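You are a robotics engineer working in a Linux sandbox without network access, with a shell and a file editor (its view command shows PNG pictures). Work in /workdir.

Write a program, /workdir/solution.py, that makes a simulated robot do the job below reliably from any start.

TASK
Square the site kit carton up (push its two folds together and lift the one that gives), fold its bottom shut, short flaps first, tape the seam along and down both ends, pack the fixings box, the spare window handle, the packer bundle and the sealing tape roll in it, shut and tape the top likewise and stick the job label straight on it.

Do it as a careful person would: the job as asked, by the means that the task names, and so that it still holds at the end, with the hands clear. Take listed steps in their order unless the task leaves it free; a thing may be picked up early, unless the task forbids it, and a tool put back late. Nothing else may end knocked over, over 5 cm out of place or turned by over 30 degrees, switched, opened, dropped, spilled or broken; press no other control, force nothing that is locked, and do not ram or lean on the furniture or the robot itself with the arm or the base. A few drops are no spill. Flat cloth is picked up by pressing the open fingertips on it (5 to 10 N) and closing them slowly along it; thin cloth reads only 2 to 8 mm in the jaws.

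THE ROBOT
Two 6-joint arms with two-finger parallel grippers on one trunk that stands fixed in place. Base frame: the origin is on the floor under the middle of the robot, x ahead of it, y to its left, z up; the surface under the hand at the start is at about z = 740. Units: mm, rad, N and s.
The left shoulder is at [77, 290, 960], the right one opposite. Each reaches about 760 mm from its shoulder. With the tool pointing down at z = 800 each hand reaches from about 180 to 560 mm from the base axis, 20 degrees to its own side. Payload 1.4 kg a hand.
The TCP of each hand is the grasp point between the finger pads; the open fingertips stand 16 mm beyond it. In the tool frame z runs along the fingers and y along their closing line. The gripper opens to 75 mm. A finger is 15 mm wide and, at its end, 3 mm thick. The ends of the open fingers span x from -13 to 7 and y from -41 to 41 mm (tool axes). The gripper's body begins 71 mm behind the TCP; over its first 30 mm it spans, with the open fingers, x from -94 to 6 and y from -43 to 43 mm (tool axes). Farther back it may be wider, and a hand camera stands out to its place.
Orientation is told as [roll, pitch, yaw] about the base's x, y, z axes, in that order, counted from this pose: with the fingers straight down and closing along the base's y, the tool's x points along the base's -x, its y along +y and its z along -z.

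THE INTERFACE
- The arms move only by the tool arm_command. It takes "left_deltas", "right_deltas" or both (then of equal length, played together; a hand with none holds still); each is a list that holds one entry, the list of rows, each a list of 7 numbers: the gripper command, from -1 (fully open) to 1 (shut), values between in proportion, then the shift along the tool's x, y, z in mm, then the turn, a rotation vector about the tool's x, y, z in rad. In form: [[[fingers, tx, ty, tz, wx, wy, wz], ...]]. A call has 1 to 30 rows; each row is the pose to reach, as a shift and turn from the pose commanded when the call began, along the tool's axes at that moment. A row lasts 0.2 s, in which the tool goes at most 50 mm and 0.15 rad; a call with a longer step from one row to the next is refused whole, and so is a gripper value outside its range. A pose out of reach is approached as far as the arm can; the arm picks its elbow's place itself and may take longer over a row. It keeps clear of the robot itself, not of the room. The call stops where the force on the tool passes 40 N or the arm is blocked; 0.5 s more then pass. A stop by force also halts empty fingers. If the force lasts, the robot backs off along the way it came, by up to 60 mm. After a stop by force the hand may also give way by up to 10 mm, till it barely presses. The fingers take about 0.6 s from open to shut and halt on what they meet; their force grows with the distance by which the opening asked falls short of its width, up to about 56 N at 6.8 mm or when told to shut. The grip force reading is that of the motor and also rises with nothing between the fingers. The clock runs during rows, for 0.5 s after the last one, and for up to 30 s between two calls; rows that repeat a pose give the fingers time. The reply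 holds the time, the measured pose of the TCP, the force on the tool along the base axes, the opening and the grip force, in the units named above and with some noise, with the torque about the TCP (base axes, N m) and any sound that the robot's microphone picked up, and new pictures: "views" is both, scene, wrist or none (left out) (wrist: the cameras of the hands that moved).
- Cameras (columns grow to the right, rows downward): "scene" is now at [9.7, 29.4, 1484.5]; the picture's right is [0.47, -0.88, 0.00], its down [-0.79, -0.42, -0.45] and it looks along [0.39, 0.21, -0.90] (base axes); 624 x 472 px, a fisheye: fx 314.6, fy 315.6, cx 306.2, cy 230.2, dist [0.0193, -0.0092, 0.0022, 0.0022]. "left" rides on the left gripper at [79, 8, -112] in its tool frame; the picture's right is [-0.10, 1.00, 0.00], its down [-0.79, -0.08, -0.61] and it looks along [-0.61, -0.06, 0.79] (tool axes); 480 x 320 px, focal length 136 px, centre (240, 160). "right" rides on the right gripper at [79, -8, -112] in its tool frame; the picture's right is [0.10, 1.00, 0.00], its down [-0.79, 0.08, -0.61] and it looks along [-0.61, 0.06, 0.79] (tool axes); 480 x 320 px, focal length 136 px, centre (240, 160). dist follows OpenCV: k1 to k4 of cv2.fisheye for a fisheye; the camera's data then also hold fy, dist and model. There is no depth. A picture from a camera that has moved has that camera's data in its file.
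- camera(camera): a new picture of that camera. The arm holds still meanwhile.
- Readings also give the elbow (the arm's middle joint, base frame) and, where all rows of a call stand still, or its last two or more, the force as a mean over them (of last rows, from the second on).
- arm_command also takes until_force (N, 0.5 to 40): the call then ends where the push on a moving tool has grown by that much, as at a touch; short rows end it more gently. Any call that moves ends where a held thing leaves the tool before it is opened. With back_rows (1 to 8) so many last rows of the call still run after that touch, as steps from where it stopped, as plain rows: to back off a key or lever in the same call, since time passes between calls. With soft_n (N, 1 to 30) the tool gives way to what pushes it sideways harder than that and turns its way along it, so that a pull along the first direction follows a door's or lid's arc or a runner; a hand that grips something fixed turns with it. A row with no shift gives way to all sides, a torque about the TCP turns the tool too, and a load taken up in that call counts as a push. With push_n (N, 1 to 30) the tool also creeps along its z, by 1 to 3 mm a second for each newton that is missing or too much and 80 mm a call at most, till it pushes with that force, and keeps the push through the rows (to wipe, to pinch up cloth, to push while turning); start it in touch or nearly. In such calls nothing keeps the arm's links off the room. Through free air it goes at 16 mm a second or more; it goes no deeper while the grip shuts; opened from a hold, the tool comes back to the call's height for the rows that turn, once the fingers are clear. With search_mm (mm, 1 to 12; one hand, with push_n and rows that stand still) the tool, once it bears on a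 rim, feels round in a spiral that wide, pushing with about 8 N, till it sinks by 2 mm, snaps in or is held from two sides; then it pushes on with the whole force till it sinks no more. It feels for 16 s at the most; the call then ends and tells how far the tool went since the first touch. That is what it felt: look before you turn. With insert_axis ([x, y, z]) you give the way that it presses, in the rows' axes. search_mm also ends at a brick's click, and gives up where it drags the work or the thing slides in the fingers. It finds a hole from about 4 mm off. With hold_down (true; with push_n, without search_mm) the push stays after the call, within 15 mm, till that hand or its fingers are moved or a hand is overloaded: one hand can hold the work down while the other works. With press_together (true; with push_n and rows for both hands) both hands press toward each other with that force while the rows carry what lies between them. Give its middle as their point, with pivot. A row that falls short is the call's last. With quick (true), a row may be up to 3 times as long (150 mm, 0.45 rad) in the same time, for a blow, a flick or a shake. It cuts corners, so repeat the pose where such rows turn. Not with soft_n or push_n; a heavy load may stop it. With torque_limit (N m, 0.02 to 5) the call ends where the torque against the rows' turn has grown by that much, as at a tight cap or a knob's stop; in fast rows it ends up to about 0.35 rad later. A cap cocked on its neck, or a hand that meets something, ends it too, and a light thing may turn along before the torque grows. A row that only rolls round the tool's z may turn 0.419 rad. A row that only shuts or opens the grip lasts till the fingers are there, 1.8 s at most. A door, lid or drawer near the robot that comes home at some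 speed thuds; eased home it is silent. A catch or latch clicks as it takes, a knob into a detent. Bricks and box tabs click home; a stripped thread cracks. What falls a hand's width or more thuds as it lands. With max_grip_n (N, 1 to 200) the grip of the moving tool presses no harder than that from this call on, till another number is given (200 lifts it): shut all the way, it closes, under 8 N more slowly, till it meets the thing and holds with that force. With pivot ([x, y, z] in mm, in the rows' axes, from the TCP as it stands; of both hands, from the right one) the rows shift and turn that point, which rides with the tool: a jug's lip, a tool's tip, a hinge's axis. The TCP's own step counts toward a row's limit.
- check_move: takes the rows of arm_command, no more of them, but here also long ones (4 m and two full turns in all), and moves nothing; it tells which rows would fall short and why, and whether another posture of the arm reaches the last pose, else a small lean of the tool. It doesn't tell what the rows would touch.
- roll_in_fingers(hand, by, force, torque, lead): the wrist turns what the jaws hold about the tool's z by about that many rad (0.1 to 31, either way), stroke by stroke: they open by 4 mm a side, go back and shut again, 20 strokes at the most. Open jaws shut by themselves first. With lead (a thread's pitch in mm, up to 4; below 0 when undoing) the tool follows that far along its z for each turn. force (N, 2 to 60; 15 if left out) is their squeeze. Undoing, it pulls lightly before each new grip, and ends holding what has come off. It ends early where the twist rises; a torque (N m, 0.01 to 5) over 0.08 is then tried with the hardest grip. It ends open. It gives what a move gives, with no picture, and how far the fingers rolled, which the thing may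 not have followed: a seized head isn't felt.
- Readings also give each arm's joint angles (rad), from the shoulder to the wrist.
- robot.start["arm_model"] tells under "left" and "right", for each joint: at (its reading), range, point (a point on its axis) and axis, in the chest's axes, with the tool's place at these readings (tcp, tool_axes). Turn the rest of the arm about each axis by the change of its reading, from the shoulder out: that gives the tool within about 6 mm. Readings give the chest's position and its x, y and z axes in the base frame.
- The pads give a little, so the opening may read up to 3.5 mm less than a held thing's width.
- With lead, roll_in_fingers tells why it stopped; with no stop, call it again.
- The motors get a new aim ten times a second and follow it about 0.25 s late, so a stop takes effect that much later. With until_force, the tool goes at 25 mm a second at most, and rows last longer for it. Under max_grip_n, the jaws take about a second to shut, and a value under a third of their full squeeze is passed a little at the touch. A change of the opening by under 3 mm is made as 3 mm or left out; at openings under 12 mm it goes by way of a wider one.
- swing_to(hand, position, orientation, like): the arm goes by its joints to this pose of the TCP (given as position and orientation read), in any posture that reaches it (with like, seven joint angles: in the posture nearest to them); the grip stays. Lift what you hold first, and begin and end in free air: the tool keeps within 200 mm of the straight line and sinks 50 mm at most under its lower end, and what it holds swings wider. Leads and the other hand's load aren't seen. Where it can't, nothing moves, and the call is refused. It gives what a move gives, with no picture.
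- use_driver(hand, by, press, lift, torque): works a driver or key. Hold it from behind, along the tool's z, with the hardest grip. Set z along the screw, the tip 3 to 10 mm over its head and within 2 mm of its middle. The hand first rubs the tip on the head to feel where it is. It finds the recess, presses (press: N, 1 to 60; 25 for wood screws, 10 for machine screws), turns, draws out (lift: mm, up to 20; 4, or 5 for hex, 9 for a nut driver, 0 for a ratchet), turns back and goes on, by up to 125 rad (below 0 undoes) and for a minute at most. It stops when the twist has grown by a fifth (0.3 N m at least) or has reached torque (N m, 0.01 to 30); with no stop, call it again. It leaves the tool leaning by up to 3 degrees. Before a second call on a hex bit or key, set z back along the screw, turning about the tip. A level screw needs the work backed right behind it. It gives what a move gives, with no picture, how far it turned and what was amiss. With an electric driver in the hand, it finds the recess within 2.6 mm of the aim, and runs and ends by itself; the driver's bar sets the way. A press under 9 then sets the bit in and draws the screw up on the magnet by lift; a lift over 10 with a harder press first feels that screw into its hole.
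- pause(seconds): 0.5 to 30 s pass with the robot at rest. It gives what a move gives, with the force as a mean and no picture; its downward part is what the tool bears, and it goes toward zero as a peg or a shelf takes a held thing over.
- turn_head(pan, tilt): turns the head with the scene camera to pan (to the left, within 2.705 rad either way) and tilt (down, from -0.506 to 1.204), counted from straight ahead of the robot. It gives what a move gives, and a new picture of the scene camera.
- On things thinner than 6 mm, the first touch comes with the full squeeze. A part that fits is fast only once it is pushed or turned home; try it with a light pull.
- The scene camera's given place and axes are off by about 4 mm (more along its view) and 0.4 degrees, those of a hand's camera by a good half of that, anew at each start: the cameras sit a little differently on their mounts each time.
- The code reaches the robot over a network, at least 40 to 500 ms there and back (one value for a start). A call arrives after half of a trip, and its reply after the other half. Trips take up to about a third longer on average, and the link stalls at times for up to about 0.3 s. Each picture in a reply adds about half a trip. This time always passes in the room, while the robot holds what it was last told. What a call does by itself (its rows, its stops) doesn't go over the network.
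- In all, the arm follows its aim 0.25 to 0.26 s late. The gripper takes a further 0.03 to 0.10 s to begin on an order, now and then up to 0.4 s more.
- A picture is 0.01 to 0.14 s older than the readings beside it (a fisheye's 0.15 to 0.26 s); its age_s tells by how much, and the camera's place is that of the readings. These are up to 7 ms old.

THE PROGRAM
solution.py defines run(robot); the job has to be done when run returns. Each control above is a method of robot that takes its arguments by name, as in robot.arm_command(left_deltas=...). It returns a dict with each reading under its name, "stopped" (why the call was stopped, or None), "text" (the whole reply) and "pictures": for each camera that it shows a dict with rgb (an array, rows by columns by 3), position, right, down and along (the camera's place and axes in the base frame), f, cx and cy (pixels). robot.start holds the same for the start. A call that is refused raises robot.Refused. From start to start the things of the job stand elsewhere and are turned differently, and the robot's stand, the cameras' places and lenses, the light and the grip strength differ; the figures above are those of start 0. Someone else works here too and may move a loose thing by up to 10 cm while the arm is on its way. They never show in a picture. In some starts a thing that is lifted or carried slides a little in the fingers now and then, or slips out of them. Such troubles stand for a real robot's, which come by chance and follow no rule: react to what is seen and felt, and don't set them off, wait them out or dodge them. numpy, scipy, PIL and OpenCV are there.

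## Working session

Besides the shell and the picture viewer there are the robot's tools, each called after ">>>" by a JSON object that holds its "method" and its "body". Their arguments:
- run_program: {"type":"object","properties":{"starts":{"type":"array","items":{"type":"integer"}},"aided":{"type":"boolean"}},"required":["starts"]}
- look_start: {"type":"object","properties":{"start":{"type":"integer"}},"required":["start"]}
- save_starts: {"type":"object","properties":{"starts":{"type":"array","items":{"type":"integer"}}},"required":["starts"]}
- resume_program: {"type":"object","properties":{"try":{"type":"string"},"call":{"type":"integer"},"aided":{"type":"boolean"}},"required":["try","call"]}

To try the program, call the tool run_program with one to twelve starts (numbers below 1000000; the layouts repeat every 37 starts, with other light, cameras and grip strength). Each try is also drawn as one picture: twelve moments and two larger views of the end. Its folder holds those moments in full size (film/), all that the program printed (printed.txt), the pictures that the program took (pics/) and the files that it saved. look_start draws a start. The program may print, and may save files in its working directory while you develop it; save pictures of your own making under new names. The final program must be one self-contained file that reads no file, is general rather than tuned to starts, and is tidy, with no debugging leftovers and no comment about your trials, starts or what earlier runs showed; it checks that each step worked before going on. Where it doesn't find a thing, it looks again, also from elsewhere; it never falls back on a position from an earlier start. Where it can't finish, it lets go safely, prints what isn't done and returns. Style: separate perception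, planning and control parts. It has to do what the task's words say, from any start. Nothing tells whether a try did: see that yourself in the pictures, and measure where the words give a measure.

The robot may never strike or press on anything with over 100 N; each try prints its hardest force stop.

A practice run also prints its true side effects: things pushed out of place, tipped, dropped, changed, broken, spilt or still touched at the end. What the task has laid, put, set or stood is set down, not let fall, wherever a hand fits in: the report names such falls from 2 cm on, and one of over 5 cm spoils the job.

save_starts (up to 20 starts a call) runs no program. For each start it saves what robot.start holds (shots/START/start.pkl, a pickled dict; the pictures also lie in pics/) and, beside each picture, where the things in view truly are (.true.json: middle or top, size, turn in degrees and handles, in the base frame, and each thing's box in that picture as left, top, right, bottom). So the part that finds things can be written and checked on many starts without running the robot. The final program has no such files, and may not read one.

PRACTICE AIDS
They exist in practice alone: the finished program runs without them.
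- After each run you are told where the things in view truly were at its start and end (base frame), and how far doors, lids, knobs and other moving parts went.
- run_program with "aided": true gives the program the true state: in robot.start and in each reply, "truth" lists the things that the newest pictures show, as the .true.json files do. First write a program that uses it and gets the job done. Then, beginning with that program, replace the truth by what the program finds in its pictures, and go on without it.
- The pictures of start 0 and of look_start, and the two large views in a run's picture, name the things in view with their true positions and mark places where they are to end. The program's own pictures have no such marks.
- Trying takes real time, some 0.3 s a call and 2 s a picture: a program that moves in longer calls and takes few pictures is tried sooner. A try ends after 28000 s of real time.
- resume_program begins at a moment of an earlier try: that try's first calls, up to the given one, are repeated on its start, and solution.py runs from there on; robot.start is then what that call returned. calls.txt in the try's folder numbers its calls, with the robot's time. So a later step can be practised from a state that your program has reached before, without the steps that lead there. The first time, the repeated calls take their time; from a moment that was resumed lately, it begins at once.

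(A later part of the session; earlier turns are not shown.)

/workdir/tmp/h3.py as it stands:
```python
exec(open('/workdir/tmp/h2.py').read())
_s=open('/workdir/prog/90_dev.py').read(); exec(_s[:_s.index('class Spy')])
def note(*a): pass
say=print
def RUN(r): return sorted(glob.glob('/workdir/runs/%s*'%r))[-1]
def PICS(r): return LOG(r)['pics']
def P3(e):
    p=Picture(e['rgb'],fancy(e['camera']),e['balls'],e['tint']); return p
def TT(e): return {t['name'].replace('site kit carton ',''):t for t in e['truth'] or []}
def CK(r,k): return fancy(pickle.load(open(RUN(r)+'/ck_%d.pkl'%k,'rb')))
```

```bash
cd /workdir && cat prog/65_skills.py
```

```text
def expect(holds, complaint):
    if not holds:
        raise Trouble(complaint)


class Skills:
    """The motions that touch things. Each begins with the hands at its first aims, in free air."""

    def __init__(self, arms):
        self.arms = arms

    def miss(self, paths):
        """How far the worse hand is from the end of its path."""
        return max(np.linalg.norm(self.arms.reached(hand, path[-1]) - path[-1].point)
                   for hand, path in paths.items())

    def follow(self, paths, step=6.0, stay=0):
        self.arms.move(step, 0.06, stay, **paths)
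        note('follow',{h:(self.arms.reached(h,p[-1])-p[-1].point).round().tolist() for h,p in paths.items()})
        return self.miss(paths)

    def grip(self, hand, thing, grasp):
        arms, grip, pose = self.arms, GRIPS[thing.kind], compose(thing.frame, grasp)
        arms.settle(hand, Aim(raised(pose, 38)), 2, step=10)
        arms.settle(hand, Aim(pose), 3)
        arms.fingers(grip.force, **{hand: 0.0})
        note('grip',thing.kind.name,arms.opening(hand),arms.pose(hand).p-pose.p)
        expect(-6 < arms.opening(hand) - grip.width < 12, f"the {thing.kind.name} is not in the jaws")
        middle = seen_from(grasp, Pose(np.array([15.0 * (thing.kind is GUN), 0, 15]), np.eye(3))).p
        arms.load[hand] = Load(grip.weight, middle, carried(thing, grasp))

    def lift(self, hand, height):
        pose = self.arms.pose(hand)
        self.arms.move(6.0, stay=1, **{hand: [Aim(raised(pose, 15))]})
        self.arms.move(12.0, stay=1, **{hand: [Aim(raised(pose, height))]})

    def set_down(self, hand, kind, pose, height):
        """From a height above the pose; the thing's weight is handed over before the jaws open."""
        arms = self.arms
        arms.settle(hand, Aim(raised(pose, height)), 3)
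        arms.settle(hand, Aim(raised(pose, 12)), 2, step=10)
        arms.load[hand] = arms.load[hand]._replace(weight=0.0)
        arms.settle(hand, Aim(pose, -1.0 * UP), 1, step=4)
        note('set',kind.name,arms.opening(hand),arms.pose(hand).p-pose.p)
        arms.fingers(**{hand: arms.opening(hand) + (8 if height > HOVER else 18)})
        arms.load[hand] = NOTHING
        arms.move(10.0, **{hand: [Aim(raised(pose, height))]})

    def drag(self, drag):
        def paths(spots, up=0.0, down=0.0):
            return {press.hand: [pressing_on(press, spot, up, down) for spot in spots] for press in drag.presses}

        start, down = drag.thing.spot, 7.0 if drag.thing.kind is LYING else 4.0
        self.follow(paths([start], 6))
        self.follow(paths([start], 0, down), stay=1)
        self.follow(paths([between(start, drag.spot, share) for share in np.linspace(0, 1, 9)], 0, down), 8)
        for _ in range(2):
            for hand, (aim,) in paths([drag.spot]).items():
                self.arms.trim[hand] += np.clip(aim.point - self.arms.reached(hand, aim), -15, 15) * (1, 1, 0)
            self.follow(paths([drag.spot], 0, down), stay=1)
        self.arms.trim = {hand: np.zeros(3) for hand in SIDE}
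        self.follow(paths([drag.spot], 0, down))
        self.follow(paths([drag.spot], 40), 10)

    def push_folds_together(self, frame):
        """Gives the places, in the flat carton's frame, where the fingertips meet its folds."""
        def tips():
            return {hand: seen_from(frame, Pose(self.arms.tip(hand), frame.R)).p for hand in SIDE}

        def at(places, out, push, down):
            return {hand: [at_fold(hand, frame, places[hand] - SIDE[hand] * out * X, push, down)] for hand in SIDE}

        self.follow(at({hand: fold + 2 * UP for hand, fold in FLAT_FOLDS.items()}, 18, 0, 3), 8)
        self.follow(at({hand: FLAT_FOLDS[hand] + tip * UP for hand, tip in tips().items()}, -10, 3, 3), 4)
        met = tips()
        note('folds',met)
        expect(abs(met["right"][0] - met["left"][0] - LENGTH - WIDTH - 8) < 22, "the fingertips miss the folds")
        self.follow({hand: [opening_up(hand, frame, met[hand], 0)] for hand in SIDE}, 5)
        return tips()

    def open_up(self, lying):
        """Lifts the fold that gives, and takes it past square because the card springs back."""
        frame, angle = lying.frame, lying.angles[0]
        starts = self.push_folds_together(frame) if angle < 12 else FLAT_FOLDS
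        for first, last in itertools.pairwise([0 if angle < 12 else angle, *(a for a in (60, 100, 143) if a > angle)]):
            self.follow(both(lambda hand, angle: opening_up(hand, frame, starts[hand], angle),
                             np.linspace(first, last, 12)))
        self.arms.wait(8)
        back = [opening_up("right", frame, starts["right"], angle) for angle in (130, 110, 100)]
        self.follow({"right": back[:2] + [Aim(raised(back[2].pose, 55))]}, 10)

    def pinch_flap(self, hand, before, at):
        for aim in (before, at):
            self.arms.settle(hand, Aim(aim.pose), 3)
        self.arms.fingers(25.0, **{hand: 0.0})
        note('pinch',self.arms.opening(hand))
        expect(1 < self.arms.opening(hand) < 15, "the flap is not in the jaws")

    def crease(self, crease, carton, start):
        def path(angles, down):
            return {crease.hand: [creasing(crease, carton, angle, 0, down) for angle in angles]}

        self.pinch_flap(crease.hand, creasing(crease, carton, start, 50), creasing(crease, carton, start))
        self.follow(path([start], 6), 4, 1)
        self.follow(path(np.linspace(start, CREASED, 9), 6), 4, 5)
        self.follow(path(np.linspace(CREASED, CREASE_REST, 5), 4), 5)
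        self.follow(path([CREASE_REST], 0), 5)
        self.arms.fingers(**{crease.hand: 40.0})
        self.follow({crease.hand: [creasing(crease, carton, CREASE_REST, 60)]}, 8)

    def move_by_the_flap(self, hold, weight):
        self.pinch_flap("left", by_the_flap(hold, 0, 50), by_the_flap(hold, 0))
        self.follow({"left": [by_the_flap(hold, share, 0, weight * min(1, 5 * share, 10 - 10 * share))
                              for share in np.linspace(0, 1, 21)]}, 8, 2)
        self.arms.fingers(left=40.0)
        self.follow({"left": [by_the_flap(hold, 1, 60)]}, 8)

    def shift(self, hold, squeeze, weight):
        """Takes the carton between the fingertips and sets it down where the hold ends."""
        def spread():
            return np.linalg.norm(self.arms.tip("left") - self.arms.tip("right")) - 2 * hold.half

        self.follow(both(lambda hand, force: swinging(hand, hold, 0, force), (0, squeeze)), 5, 1)
        note('spread',spread())
        expect(abs(spread()) < 25, "the carton is not between the fingertips")
        for first, last in ((0, 0.3), (0.3, 0.7), (0.7, 1)):
            self.follow(both(lambda hand, share: swinging(hand, hold, share, squeeze, weight),
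                             np.linspace(first, last, 7)), 8, 2 * (last > 0.5))
            note('spread',spread())
        self.follow({hand: [swinging(hand, hold, 1), beside(hand, hold, True)] for hand in SIDE})

    def bend_flaps(self, on_flap, carton, angles, seconds):
        """Takes a pair of flaps through some angles, each hand pushing as hard as its flap needs,
        and keeps them so while the creases set. Tells whether they went all the way."""
        def lag(hand, angle):
            aim, off = on_flap(hand, carton, angle), on_flap(hand, carton, angle, gap=1.0)
            return (aim.point - self.arms.reached(hand, aim)) @ (aim.point - off.point)

        pushes, back = dict.fromkeys(SIDE, 2.5), []
        for angle in angles:
            for _ in range(6):
                self.follow({hand: [on_flap(hand, carton, angle, pushes[hand])] for hand in SIDE}, 4, 1)
                note('bend',angle,np.array(list(pushes.values())),np.array([lag(h,angle) for h in SIDE]))
                for hand in SIDE:
                    pushes[hand] = np.clip(pushes[hand] + np.clip(lag(hand, angle) / 7, -1.5, 1.5), 1.5, 10)
                if max(lag(hand, angle) for hand in SIDE) < 5:
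                    break
            back.insert(0, angle - 10)
            astray = self.miss(both(lambda hand, angle: on_flap(hand, carton, angle), [angle])) > 24
            if astray:
                break
        else:
            self.arms.wait(seconds)
        self.follow(both(lambda hand, angle: on_flap(hand, carton, angle, gap=18),
                         [angle for angle in back if angle > 0.25 * back[0]] or [0]), 8)
        return not astray

    def hold_shut(self, carton, hold):
        self.follow({"left": [hold(carton, 20, 4), hold(carton, 0, 18)]}, stay=1)
        return self.arms.reached("left", hold(carton))[2] - hold(carton).point[2]

    def press_label(self, hand, carton, place):
        self.follow({hand: [on_label(hand, carton, place, 25)]}, 10, 1)
        self.follow({hand: [on_label(hand, carton, place, 0, 6)]}, stay=2)


class Taping:
    """Runs the gun's roller over a carton. Where its faces are is felt with the gun itself."""

    END, TOP = TO_END + ROLLER_RADIUS, CARD + ROLLER_RADIUS  # where the roller's middle runs
    PRESS = 7.0

    def __init__(self, arms, carton):
        self.arms, self.carton = arms, carton
        self.error = np.zeros(3)

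    def aim(self, x, y, z, slope, force=NO_FORCE):
        return with_roller(self.carton, self.error + (x, y, self.TOP + z), slope, force)

    def go(self, x, z, slope, force=NO_FORCE, y=0.0, tries=1):
        aim = self.aim(x, y, z, slope, force)
        here = self.arms.settle("right", aim, tries, 2.0 if tries > 1 else 0.0)
        note('tape',np.array([x,y,z,slope]),force,'miss',rim(self.carton).R.T@(here-aim.point),'F',rim(self.carton).R.T@self.arms.felt('right',here),self.arms.reply.get('heard') or '')

    def feel(self, x, z, slope, way, y=0.0, gap=20.0):
        """Finds the face that the roller should meet at a place, coming along a way."""
        start, R = np.array([x, y, z]) - gap * way, rim(self.carton).R
        self.go(start[0], start[2], slope, y=start[1], tries=3)
        met = self.arms.feel("right", self.aim(*start, slope), R @ way, gap + 25)
        error = (met - self.aim(x, y, z, slope).point) @ R @ way
        note('felt',way,error)
        self.error += error * way

    def lean(self, x, z, slope, way, forces):
        for force in forces:
            self.go(x, z, slope, force * way)

    def find_carton(self):
        side = -TO_SIDE - ROLLER[2]
        self.feel(80, -40, 85, Y, side, 25)
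        self.error -= 2 * Y
        self.go(80, -40, 85, y=side - 20)
        self.go(80, 30, 85, y=side - 20)
        self.feel(85, 0, 85, -UP)
        self.go(85, 15, 85)
        self.go(self.END + 25, 15, 85)
        self.feel(self.END, -60, 88, -X, gap=25)

    def up_the_far_end(self):
        self.lean(self.END, -60, 88, -X, (2, 4.5, self.PRESS))
        for z in (-50, -40, -32, -25, -20):
            self.go(self.END, z, 88, -self.PRESS * X)
        self.lean(self.END, -20, 88, -X, (3, 0))
        self.go(self.END + 4, 4, 86)
        self.go(self.END - 20, 4, 85, tries=4)
        self.lean(self.END - 20, 0, 85, -UP, (2, 4.5, self.PRESS))
        self.along_the_seam((32, 48))

    def along_the_seam(self, distances=(70, 95, 120, 145, 170, 195, 212, 223, 229)):
        for distance in distances:
            self.go(self.END - distance, 0, seam_slope(self.END - distance), -self.PRESS * UP)

    def down_the_near_end(self):
        x, slope = self.END - 229, seam_slope(-self.END)
        self.error[2] += self.arms.reached("right", self.aim(x, 0, 0, slope))[2] - self.aim(x, 0, 0, slope).point[2]
        self.lean(x, 0, slope, -UP, (3, 0))
        self.go(-self.END - 11, 2, slope)
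        self.feel(-self.END, -20, slope, X)
        self.lean(-self.END, -21, slope, X, (1.5, 3, 5, self.PRESS))
        for z in (-30, -40, -50, -60):
            self.go(-self.END, z, slope, self.PRESS * X)

    def cut(self):
        """Tilts the blade into the tape."""
        self.arms.heard = ""
        for slope in range(48, 74, 5):
            self.go(-self.END, -60, slope, 5 * X)
            if "snap" in self.arms.heard:
                break
        self.lean(-self.END, -60, slope, X, (2, 0))
        self.go(-self.END - 30, -50, 50)
        self.go(-self.END - 30, -50, 50, y=-70)
        return "snap" in self.arms.heard
```

```bash
cd /workdir && cat prog/70_job.py; cat prog/30_things.py
```

```text
# --------------------------------------------------------------------------------------
# The job
# --------------------------------------------------------------------------------------

Held = namedtuple("Held", "thing grasp")  # the thing as it lay before it was picked up


class Workshop:
    """Keeps track of the things, and handles them: it looks, plans, moves and checks."""

    def __init__(self, robot):
        self.arms = Arms(robot)
        self.eyes = Eyes(robot, self.arms)
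        self.skills = Skills(self.arms)
        self.bench = None
        self.things = {}  # what lies or stands on the bench, by name
        self.held = {}  # by hand
        self.maybe = []  # what else the carton may have become
        self.lost = []  # things that have left the hand and are yet to be found

    @property
    def plan(self):
        return Planner(self.bench, self.things)

    def others(self, *names):
        return [thing for name, thing in self.things.items() if name not in names]

    def boxes(self, *names):
        return boxes_of(self.others(*names)) + bench_top()

    def seek(self, expected, picture, anywhere=False):
        """Finds a thing: as it should be, near there, folded otherwise, anywhere on the bench, and
        with the head turned. Each way that it has to go on, it asks less of the fit."""
        def tries():
            if not anywhere:
                yield 0.78, find(picture, expected, others, self.bench, 0)
                yield 0.64, find(picture, expected, others, self.bench, 130, kind in GRIPS)
                yield 0.6, find(picture, refolded(expected[0]), others, self.bench, 130)
            for pan, enough in ((None, 0.6), (0.3, 0.5), (-0.6, 0.5)):
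                yield enough, find(self.eyes.head(pan) if pan else picture, middle, others, self.bench, 660, True)

        kind, best = expected[0].kind, Choice(0.0, None)
        others = self.others(kind.name)
        middle = [thing.moved(thing.spot._replace(x=self.bench.spot.x - 80, y=self.bench.spot.y))
                  for thing in expected]
        for enough, found in tries():
            best = max(best, found, key=lambda choice: choice.merit)
            if best.merit >= enough - 0.1 * (kind in GRIPS):
                break
        return best.option_or(f"the {kind.name} is not seen")

    def survey(self):
        for hand in SIDE:
            self.arms.swing(hand, resting(hand))
        self.bench = self.eyes.bench()
        picture = self.eyes.head()
        back = Thing(LEAFLET, self.bench.spot._replace(x=self.bench.spot.x + BENCH_DEPTH / 3))
        self.things[LEAFLET.name] = search(picture, back, [], self.bench, 250, LEAFLET.yaws)[0]
        for kind in (LYING, GUN, FEEDER, *CONTENTS):
            unplaced = Thing(kind, self.bench.spot, (2.0,) if kind is LYING else ())
            self.things[kind.name] = self.seek([unplaced], picture, anywhere=True)
        if slots_favour(picture, self.things["carton"]) < 0:
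            self.things["carton"] = turned_round(self.things["carton"])

    def calibrate(self):
        for hand in SIDE:
            sightings = []
            for pose in viewpoints(hand):
                self.arms.travel(hand, pose, self.boxes())
                sightings.append(self.eyes.sighting(hand))
            self.arms.rest(self.boxes())
            calibration, fit = fit_hand(hand, sightings, [self.bench, *self.others()])
            note('cal',hand,fit.support,fit.points,fit.values[:6]*1000,fit.values[6:9])
            expect(fit.support > 0.4, f"the {hand} hand's pictures do not agree with the head's")
            self.arms.calibration[hand] = calibration

    def look(self, name="carton"):
        """Finds one thing for sure and the others as far as they show, with the arms out of sight."""
        self.arms.rest(self.boxes())
        picture = self.eyes.head()
        self.things["carton"] = self.seek([self.things["carton"], *self.maybe], picture)
        self.maybe = []
        while self.lost:
            thing = self.lost[-1]
            self.things[thing.kind.name] = self.seek([thing], picture)
            self.lost.pop()
        for thing in self.others("carton", LEAFLET.name):
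            others = self.others(thing.kind.name)
            found, fit = refine([picture], thing, others)
            if thing.kind.name == name:
                found = self.seek([thing], picture)
            elif fit.points < 30 or fit.support < 0.6:
                found = fit.points >= 30 and find(picture, [thing], others, self.bench, 130, True).option
            self.things[thing.kind.name] = found or thing
        note('look',[(n[:4],np.array(t.spot).round().tolist()) for n,t in self.things.items()])
        return self.things[name]

    def confirm(self, thing, hand=None):
        """The thing as it is seen now that the hands are near; it must not have been moved."""
        for camera in (hand, None) if hand else (None,):
            picture = self.eyes.wrist(camera) if camera else self.eyes.head()
            found, fit = refine([picture], thing, self.others(thing.kind.name))
            note('confirm',thing.kind.name,camera,np.array(found.spot)-thing.spot,np.array(found.angles),fit.support,fit.points)
            if fits(fit) and apart(found.spot, thing.spot) < 18:
                return found
        expect(fit.points < 20, f"the {thing.kind.name} has been moved")
        return thing

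    def approach(self, aims, opening=0.0):
        self.arms.fingers(**dict.fromkeys(aims, opening))
        for hand, aim in aims.items():
            self.arms.travel(hand, aim.pose, self.boxes())

    def pick(self, hand, thing, grasp):
        self.approach({hand: Aim(raised(compose(thing.frame, grasp), HOVER))},
                      min(GRIPS[thing.kind].width + 24, WIDE_OPEN))
        thing = self.confirm(thing, hand)
        self.skills.grip(hand, thing, grasp)
        self.held[hand] = Held(self.things.pop(thing.kind.name).moved(thing.spot), grasp)
        self.skills.lift(hand, HOVER)
        expect(self.holds(hand), f"the {thing.kind.name} has slipped")

    def holds(self, hand):
        return self.arms.opening(hand) > GRIPS[self.held[hand].thing.kind].width - 7

    def put(self, hand, target):
        thing, grasp = self.held[hand]
        pose = compose(target, grasp)
        self.arms.travel(hand, raised(pose, 45), self.boxes())
        self.skills.set_down(hand, thing.kind, pose, 45)
        self.things[thing.kind.name] = thing.moved(spot_of(target))
        del self.held[hand]

    def move_thing(self, way):
        """Carries out a transfer or a drag."""
        if isinstance(way, Transfer):
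            self.pick(way.hand, way.thing, way.grasp)
            self.put(way.hand, way.target)
        else:
            self.approach({press.hand: pressing_on(press, way.thing.spot, 40) for press in way.presses})
            self.confirm(way.thing)
            self.skills.drag(way)
            self.things[way.thing.kind.name] = way.thing.moved(way.spot)

    def shift(self, choice, weight=2.0):
        hold, landed = choice.option_or("no hold is found for the carton")
        note('shift',choice.merit,np.array(landed.spot),hold[-2:])
        carton = self.things["carton"]
        if isinstance(hold, FlapHold):
            self.approach({"left": by_the_flap(hold, 0, 55)}, 44.0)
        else:
            self.approach({hand: beside(hand, hold) for hand in SIDE})
        self.confirm(carton)
        self.things["carton"], self.maybe = landed, [carton]
        if isinstance(hold, FlapHold):
            self.skills.move_by_the_flap(hold, weight)
        else:
            self.skills.shift(hold, 6.5 + weight, weight)

    def bring(self, spot_for, weight=2.0):
        """Carries the standing carton until it is where a planner's method wants it."""
        for _ in range(5):
            carton = self.look()
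            spot = spot_for(self.plan, carton)
            if spot == carton.spot:
                return carton
            self.shift(self.plan.carry(carton, spot), weight)
        raise Trouble("the carton does not get to its place")

    def withdraw(self):
        """Stops pushing, puts back what the hands hold, and takes them clear."""
        self.arms.relax()
        for hand in list(self.held):
            if not self.holds(hand):
                thing, grasp = self.held.pop(hand)
                self.arms.load[hand] = NOTHING
                self.lost.append(thing.moved(spot_of(compose(self.arms.pose(hand), seen_from(grasp, BASE)))))
        for hand in SIDE:
            if hand in self.held:
                self.put(hand, self.held[hand].thing.frame)
            elif 3 < self.arms.opening(hand) and self.arms.asked[hand] == 0:
                self.arms.fingers(**{hand: min(self.arms.opening(hand) + 15, WIDE_OPEN)})
        self.arms.rest(self.boxes())


class Job(Workshop):
    """The steps of the job. Each starts from what it sees, so that it can be tried again."""

    def __init__(self, robot):
        super().__init__(robot)
        self.gun_home = None
        self.packed = []
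        self.side = None  # of the carton, for the window handle

    @property
    def weight(self):
        return 2.0 + sum(GRIPS[kind].weight for kind in self.packed)

    def prepare(self):
        self.survey()
        self.calibrate()
        self.gun_home = self.gun_home or self.things[GUN.name].spot

    def make_room(self):
        for _ in range(10):
            self.look()
            way = self.plan.clearing()
            if way is None:
                return
            self.move_thing(way)

    def square(self):
        for _ in range(6):
            lying = self.look()
            if lying.angles[0] > 86:
                return
            spot = self.plan.squaring_spot(lying) if lying.angles[0] < 12 else lying.spot
            if spot != lying.spot:
                self.move_thing(self.plan.drag(lying, spot).option_or("the flat carton can't be dragged"))
                continue
            self.approach({hand: before_fold(hand, lying) for hand in SIDE})
            lying = self.confirm(lying)
            self.things["carton"] = lying._replace(angles=(90.0,))
            self.skills.open_up(lying)
        raise Trouble("the carton does not stay square")

    def turn(self, to, ways):
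        """Tips the carton over, by the planner's method for the way it stands, until it is of a kind."""
        for _ in range(len(ways) + 2):
            carton = self.look()
            if carton.kind is to:
                return
            self.shift(ways[carton.kind](self.plan, carton))
        raise Trouble("the carton does not turn over")

    def turn_bottom_up(self):
        self.turn(UPSIDE_DOWN, {LYING: Planner.stand_up})

    def turn_upright(self):
        self.turn(UPRIGHT, {UPSIDE_DOWN: Planner.tip_on_end, ON_END: Planner.tip_upright})

    def fold_short_flaps(self):
        carton = self.bring(Planner.folding_spot, self.weight)
        self.approach({hand: on_short_flap(hand, carton, min(carton.angles[:2]), gap=22) for hand in SIDE})
        carton = self.confirm(carton)
        self.things["carton"] = carton._replace(angles=(85.0, 85.0, *carton.angles[2:]))
        self.maybe = [carton]
        angles = np.linspace(min(carton.angles[:2]), OVERBEND, 13)
        expect(self.skills.bend_flaps(on_short_flap, carton, angles, 30), "the short flaps do not go down")

    def crease(self, carton, side):
        def start():
            return carton.angles[2 if side > 0 else 3]

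        crease = self.plan.crease(carton, side).option_or("a long flap is out of reach")
        self.approach({crease.hand: creasing(crease, carton, start(), 55)}, 44.0)
        carton = self.confirm(carton)
        rests = (CREASE_REST, carton.angles[3]) if side > 0 else (carton.angles[2], CREASE_REST)
        self.things["carton"] = carton._replace(angles=(*carton.angles[:2], *rests))
        self.skills.crease(crease, carton, start())

    def fold_long_flaps(self):
        if min(self.look().angles[:2]) < 70:
            self.fold_short_flaps()
        carton = self.bring(Planner.taping_spot, self.weight)
        for side in uncreased(carton):
            self.crease(carton, side)
            carton = self.look()
        start = min(carton.angles[2:])
        self.approach({hand: on_long_flap(hand, carton, start, gap=25) for hand in SIDE})
        carton = self.confirm(carton)
        if not self.skills.bend_flaps(on_long_flap, carton, np.linspace(start, 90, 7), 10):
            self.things["carton"] = carton._replace(angles=(60.0, 60.0, *carton.angles[2:]))
            raise Trouble("the long flaps do not go down")
        self.things["carton"] = carton._replace(angles=(88.0, 88.0, LONG_FLAP_REST, LONG_FLAP_REST))

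    def lay_gun_to_hand(self):
        for _ in range(3):
            gun = self.look(GUN.name)
            if self.plan.to_hand(gun) > 0.5:
                return gun
            self.move_thing(self.plan.gun_to_hand(self.gun_home).option_or("the tape gun is out of reach"))
        raise Trouble("the tape gun can't be laid to hand")

    def tape(self):
        self.lay_gun_to_hand()
        carton = self.bring(Planner.taping_spot, self.weight)
        self.pick("right", self.things[GUN.name], TAPING_GRASP)
        self.approach({"left": astride_seam(carton, 70)}, WIDE_OPEN)
        carton = self.confirm(carton)
        expect(self.skills.hold_shut(carton, astride_seam) < 20, "the flaps do not stay down")
        taping = Taping(self.arms, carton)
        self.arms.travel("right", taping.aim(80, -140, 20, 85).pose, self.boxes())
        taping.find_carton()
        self.arms.heard = ""
        taping.up_the_far_end()
        self.skills.follow({"left": [astride_seam(carton, 0), astride_seam(carton, 35)]})
        self.arms.fingers(left=0.0)
        self.skills.follow({"left": [beside_seam(carton, 45)]}, 12)
        self.skills.hold_shut(carton, beside_seam)
        taping.along_the_seam()
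        taping.down_the_near_end()
        unwound = "rip" in self.arms.heard
        expect(taping.cut() and unwound, "no tape has been laid")
        self.skills.follow({"left": [beside_seam(carton), beside_seam(carton, 50)]})
        self.things["carton"], self.maybe = carton._replace(angles=SHUT), [carton]
        self.arms.rest(self.boxes(), ["left"])
        self.put("right", self.held["right"].thing.frame)
        expect(min(self.look().angles) > 75, "the tape does not hold the flaps")

    def pack(self, kind):
        for _ in range(4):
            carton = self.bring(Planner.packing_spot, self.weight) if not self.packed else self.look()
            self.look(kind.name)
            self.side = self.side or self.plan.handle_side()
            way = self.plan.packing(kind, self.side)
            if way.target.p[2] == TABLE:
                self.move_thing(way)
                continue
            self.pick(way.hand, way.thing, way.grasp)
            height = OVER_FLAPS - way.target.p[2]
            self.arms.travel(way.hand, raised(compose(way.target, way.grasp), height), self.boxes())
            berth = compose(self.confirm(carton).frame, seen_from(carton.frame, way.target))
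            self.skills.set_down(way.hand, kind, compose(berth, way.grasp), height)
            del self.held[way.hand]
            self.packed.append(kind)
            return
        raise Trouble(f"the {kind.name} can't be brought into reach")

    def put_gun_back(self):
        for _ in range(3):
            gun = self.look(GUN.name)
            if apart(gun.spot, self.gun_home) < 32 and abs(wrap(gun.spot.yaw - self.gun_home.yaw)) < 18:
                return
            self.move_thing(self.plan.gun_home(self.gun_home).option_or("the tape gun's place is out of reach"))
        raise Trouble("the tape gun is not back in its place")

    def label(self):
        carton = self.bring(Planner.labelling_spot, self.weight)
        pinch = self.plan.labelling(carton).option_or("the label is out of reach")
        hand, other, feeder = pinch.hand, OTHER[pinch.hand], self.look(FEEDER.name)
        self.approach({hand: pinching(pinch, label_frame(feeder), *LABEL_PEEL[0], back=50)}, 32.0)
        frame = label_frame(self.confirm(feeder, hand))
        self.arms.settle(hand, pinching(pinch, frame, *LABEL_PEEL[0], back=35), 3)
        self.arms.settle(hand, pinching(pinch, frame, *LABEL_PEEL[0]), 3)
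        self.arms.fingers(**{hand: 0.0})
        self.skills.follow({hand: [pinching(pinch, frame, *way) for way in LABEL_PEEL]}, 4)
        self.arms.travel(hand, pinching(pinch, pinch.target, *LABEL_LAY[0]).pose, self.boxes())
        target = compose(self.confirm(carton).frame, seen_from(carton.frame, pinch.target))
        for way in LABEL_LAY:
            self.arms.settle(hand, pinching(pinch, target, *way), 2, step=4)
        self.approach({other: on_label(other, carton, point(target, 35, 0, 0), 50)})
        self.skills.press_label(other, carton, point(target, 35, 0, 0))
        self.arms.fingers(**{hand: 8.0})
        self.skills.follow({hand: [pinching(pinch, target, *LABEL_LAY[-1], back=55)]}, 3)
        self.arms.rest(self.boxes(), [hand])
        for x, last in itertools.pairwise((35, 5, -22, -46, 48)):
            self.skills.follow({other: [on_label(other, carton, point(target, x, 0, 0), 25)]})
            self.skills.press_label(other, carton, point(target, last, 0, 0))
        self.skills.follow({other: [on_label(other, carton, point(target, last, 0, 0), 50)]})
        self.look()

    def steps(self):
        shutting = (("fold the {} short flaps", self.fold_short_flaps),
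                    ("fold the {} long flaps", self.fold_long_flaps), ("tape the {}", self.tape))
        return [("find the things", self.prepare),
                ("make room", self.make_room),
                ("square the carton up", self.square),
                ("turn its bottom up", self.turn_bottom_up),
                *((what.format("bottom"), step) for what, step in shutting),
                ("turn it upright", self.turn_upright),
                *(("pack the " + kind.name, functools.partial(self.pack, kind)) for kind in CONTENTS),
                *((what.format("top"), step) for what, step in shutting),
                ("put the tape gun back", self.put_gun_back),
                ("stick the label on", self.label)]

    def attempt(self, step, tries=4):
        for left in reversed(range(tries)):
            try:
                return step()
            except Trouble as trouble:
                say('TROUBLE',trouble)
                if not left:
                    raise
                self.withdraw()
# --------------------------------------------------------------------------------------
# Models of the things
# --------------------------------------------------------------------------------------

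Solid = namedtuple("Solid", "colour points")  # convex
Kind = namedtuple("Kind", "name build yaws")  # build(*angles) gives its solids

ANY_WAY, EITHER_END, ROUND, FACING = range(-180, 180, 10), range(-110, 70, 10), (0,), (-6, 0, 6)

LENGTH, WIDTH, HEIGHT, FLAP, CARD = 220.0, 150.0, 96.0, 74.5, 3.5
SHORT_HINGE = 44.0  # above the middle of the walls
FEEDER_HEIGHT = 75.0
LABEL_LENGTH, LABEL_WIDTH = 114.0, 76.0


def prism(colour, outline, low, high):
    return Solid(colour, np.array([(x, y, z) for x, y in outline for z in (low, high)], float))


def cuboid(colour, xs, ys, zs):
    return prism(colour, list(itertools.product(xs, ys)), *zs)


def drum(colour, x, y, radius, zs):
    outline = [(x + radius * cos(a), y + radius * sin(a)) for a in range(0, 360, 20)]
    return prism(colour, outline, *zs)


def rigid(name, yaws, *solids):
    return Kind(name, lambda: solids, yaws)


def folds(angle):
    """The four folds of the lying carton, from the one that stays to the one that gives."""
    rise = WIDTH * np.array([cos(angle), 0.0, sin(angle)])
    stays, below = np.array([-LENGTH / 2, 0, CARD]), np.array([LENGTH / 2, 0, CARD])
    return stays, stays + rise, below, below + rise


def lying_carton(angle):
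    outward = np.array([(-1, 0, -1), (-1, 0, 1), (1, 0, -1), (1, 0, 1)]) * [sin(angle), 0, 1] * CARD
    return [Solid("warm", np.array([fold + (0, end * (HEIGHT / 2 + FLAP), 0)
                                    for fold in folds(angle) + outward for end in (-1, 1)]))]


def flap_axes(end, angle):
    """Along a flap and out of its outer face; the flap stands on the wall that faces `end`."""
    return cos(angle) * UP - sin(angle) * end, cos(angle) * end + sin(angle) * UP


def standing_carton(middle, *angles):
    """Walls with their middle at that height; flaps on the +x, -x, +y and -y wall."""
    solids = [cuboid("warm", (-TO_END, TO_END), (-TO_SIDE, TO_SIDE), (0, middle + HEIGHT / 2))]
    for facing, angle in zip((0, 180, 90, 270), angles):
        end, across = heading(facing), heading(facing + 90)
        out, up, wide = ((LENGTH / 2, SHORT_HINGE, WIDTH / 2 - 2) if facing % 180 == 0
                         else (WIDTH / 2, HEIGHT / 2, LENGTH / 2))
        along, face = flap_axes(end, angle)
        hinge = out * end + (middle + up) * UP
        solids.append(Solid("warm", hinge + (CORNERS + (1, 0, 1))
                            @ np.array([FLAP / 2 * along, wide * across, CARD / 2 * face])))
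    return solids


TO_FLAP_EDGES, TO_SHUT_FACE = HEIGHT / 2 + FLAP + 1.5, HEIGHT / 2 + CARD  # from the walls' middle
TO_END, TO_SIDE = LENGTH / 2 + CARD, WIDTH / 2 + CARD
LYING = Kind("carton", lying_carton, ANY_WAY)
UPSIDE_DOWN = Kind("carton", functools.partial(standing_carton, TO_FLAP_EDGES), EITHER_END)
ON_END = rigid("carton", range(-90, 90, 10),
               cuboid("warm", (-TO_FLAP_EDGES, TO_SHUT_FACE), (-TO_SIDE, TO_SIDE), (0, 2 * TO_END)))
UPRIGHT = Kind("carton", functools.partial(standing_carton, TO_SHUT_FACE), EITHER_END)
WALL_MIDDLE = {UPSIDE_DOWN: TO_FLAP_EDGES, UPRIGHT: TO_SHUT_FACE}
OPEN, SHUT = (0.0,) * 4, (90.0,) * 4

FIXINGS = rigid("fixings box", EITHER_END, cuboid("warm", (-55, 55), (-25, 25), (0, 32)))
HANDLE = rigid("window handle", ANY_WAY,
               cuboid("warm", (-71, -7), (10, 20), (0, 18)),
               cuboid("warm", (-46, -31), (-6, 10), (2, 16)),
               prism("warm", [(-48, -5), (-47, -19), (60, -11), (71, -5), (58, 1)], 0, 18))
BUNDLE = rigid("packer bundle", EITHER_END, cuboid("green", (-50, 50), (-14.5, 14.5), (0, 24)))
ROLL = rigid("sealing tape roll", ROUND, drum("dark", 0, 0, 27, (0, 20)))
CONTENTS = (FIXINGS, HANDLE, BUNDLE, ROLL)
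GUN = rigid("tape gun", ANY_WAY,
            cuboid("red", (-153, -28), (-28, -5), (14, 44)),
            drum("warm", 31.5, 7, 55, (5, 55)),
            drum("dark", 141.5, -50.5, 12, (4, 56)))
FEEDER = rigid("label feeder", ANY_WAY,
               cuboid("dark", (-23, 84), (-59, 59), (0, FEEDER_HEIGHT - 1)),
               cuboid("white", (-LABEL_LENGTH / 2, LABEL_LENGTH / 2),
                      (-LABEL_WIDTH / 2, LABEL_WIDTH / 2), (FEEDER_HEIGHT - 1, FEEDER_HEIGHT)))
LEAFLET = rigid("leaflet", FACING,
                cuboid("white", (-96, 96), (-210, 210), (0, 3)),
                Solid("white", np.array([(x + thick, y, z) for x, z in ((-96, 0), (40, 265))
                                         for y in (-210, 210) for thick in (0, 4)], float)))
BENCH_DEPTH, BENCH_WIDTH = 691.0, 1329.0
BENCH = rigid("bench", FACING, cuboid("bench", (-BENCH_DEPTH / 2, BENCH_DEPTH / 2),
                                   (-BENCH_WIDTH / 2, BENCH_WIDTH / 2), (-0.1, 0)))


class Thing(namedtuple("Thing", "kind spot angles", defaults=[()])):
    """A thing at its place on the bench, with the angles of its folds if it has any."""

    @property
    def frame(self):
        return pose_of(self.spot)

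    def solids(self):
        p, R = self.frame
        return [Solid(colour, p + points @ R.T) for colour, points in self.kind.build(*self.angles)]

    def boxes(self):
        return [block(self.frame, points.min(0), points.max(0))
                for _, points in self.kind.build(*self.angles)]

    def balls(self):
        return np.vstack([fill(box, 25.0) for box in self.boxes()])

    def moved(self, spot):
        return self._replace(spot=spot)


def rim(carton):
    """The frame in the middle of a standing carton, at the height of its long flaps' hinges."""
    return pose_of(carton.spot, TABLE + WALL_MIDDLE[carton.kind] + HEIGHT / 2)


def uncreased(carton):
    """The sides whose long flaps still stand straight."""
    return [side for side, angle in zip((1, -1), carton.angles[2:]) if angle < 11]


def refolded(thing):
    """The thing with its folds at other angles that they may have taken."""
    if thing.kind is LYING:
        return [thing._replace(angles=(angle,)) for angle in (2.0, 30.0, 60.0, 90.0)]
    pairs = [*itertools.product((0.0, 25.0, 53.0), repeat=2), SHUT[2:]]
    return [thing._replace(angles=(*thing.angles[:2], *pair)) for pair in pairs if thing.angles]


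def open_walls(carton):
    """The walls of the upright carton with their open flaps, as boxes."""
    top = TO_SHUT_FACE + TO_FLAP_EDGES
    return [block(carton.frame, s * np.array(low), s * np.array(high) + top * UP) for s in (-1, 1)
            for low, high in (((LENGTH / 2, -TO_SIDE, 0), (TO_END, TO_SIDE, 0)),
                              ((-TO_END, WIDTH / 2, 0), (TO_END, TO_SIDE, 0)))]


def overhang(bench, points):
    """How far points lie beyond the bench's green top; below 0 inside it."""
    local = np.abs((points - bench.frame.p) @ bench.frame.R)
    return np.maximum(local[..., 0] - BENCH_DEPTH / 2, local[..., 1] - BENCH_WIDTH / 2)
```

```bash
cd /workdir && ls; ls runs 2>/dev/null | tail -5; cat n.sh; cat tmp/v.py | head -30; cat build.sh; ./n.sh 066 | tail -20
```

```text
__pycache__
build.sh
dry.py
exp.py
exp_gunpick.py
exp_sq.py
exp_tape1.py
exp_tape2.py
exp_tape3.py
exp_turn.py
mk.sh
mont.py
n.sh
pics
prog
runs
sheet.py
shots
solution.py
src
start0
tmp
tools_mont.py
tools_tab.py
062_start3
063_start3
064_start3
065_start3
066_start3
#!/bin/sh
# n.sh RUN [grep -v pattern]: the notes
cat $(ls -d /workdir/runs/$1* | tail -1)/notes.txt | grep -v "${2:- look }" | sed 's/array//g; s/\.0\([],]\)/\1/g; s/[{}'"'"']//g; s/  */ /g' | grep '^#' | cut -c1-${3:-150}
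exec(open('/workdir/tmp/h3.py').read())
# v.py RUN sel [cols scale crop]
r=sys.argv[1]; P=PICS(r); sel=eval('P[%s]'%sys.argv[2]) if ':' in sys.argv[2] else [e for e in P if str(e['n']) in sys.argv[2].split(',')]
cols=int(sys.argv[3]) if len(sys.argv)>3 else 4; S=float(sys.argv[4]) if len(sys.argv)>4 else 1.2
x0,y0,x1,y1=map(int,(sys.argv[5] if len(sys.argv)>5 else '170,90,450,330').split(','))
ims=[]
for e in sel:
    T=TT(e); c=T.get('site kit carton')
    print(e['n'],e['cam'][0],c and (c['centre'],c['yaw'],c.get('tilt')),' '.join('%s=%s'%(''.join(w[0] for w in k.split()),t['now']) for k,t in T.items() if 'now' in t))
    im=e['rgb'][y0:y1,x0:x1] if e['cam']=='scene' else cv2.resize(e['rgb'],(x1-x0,(x1-x0)*2//3),interpolation=cv2.INTER_AREA)
    ims.append(text(cv2.resize(np.ascontiguousarray(im),None,fx=S,fy=S,interpolation=cv2.INTER_CUBIC),str(e['n'])))
save(ims,cols)
#!/bin/sh
# build.sh final | build.sh dev [STOP [RUN CK]]
if [ "$1" = final ]; then cat prog/[0-8]*.py > solution.py; exit; fi
python3 - "$@" <<'P' > tmp/res.py
import sys,glob,pickle
print('STOP=%s'%(sys.argv[2] if len(sys.argv)>2 else None))
if len(sys.argv)>4:
    r=sorted(glob.glob('runs/%s*'%sys.argv[3]))[-1]; b=open(r+'/ck_%s.pkl'%sys.argv[4],'rb').read()
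    print('RESUME=%r'%b); print(r,'call',pickle.loads(b)['n'],file=sys.stderr)
else: print('RESUME=None')
P
cat prog/[0-9]*.py tmp/res.py > solution.py; python3 -m py_compile solution.py
#365 find carton 0 [432.8 -5.1 -17.3] [90. 90. 90. 90.] 1.00 0.70 84
#365 find carton 130 [433. -5.2 -17.3] [90. 90. 90. 90.] 0.887303 0.70 84
#365 shift 0.65 [435 0 -12] (60, left: 15, right: 30)
#368 TROUBLE right hand out of reach, approached as far as the arm can: row 25 (row 25: the arm would meet the robots body; short by 10.0 mm and 0.035
#368 FAILED in 7 turn it upright Trouble("right hand out of reach, approached as far as the arm can: row 25 (row 25: the arm would meet the robots bod
#368 Traceback (most recent call last):
```

```bash
cd /workdir && ls runs/066_start3 runs/066_start3/film | head -40
```

```text
runs/066_start3:
calls.txt
film
film.png
log.pkl
notes.txt
pics
printed.txt
solution.py

runs/066_start3/film:
00_347s.png
01_392s.png
02_413s.png
03_466s.png
04_518s.png
05_580s.png
06_611s.png
07_680s.png
08_754s.png
09_838s.png
10_858s.png
11_873s.png
```

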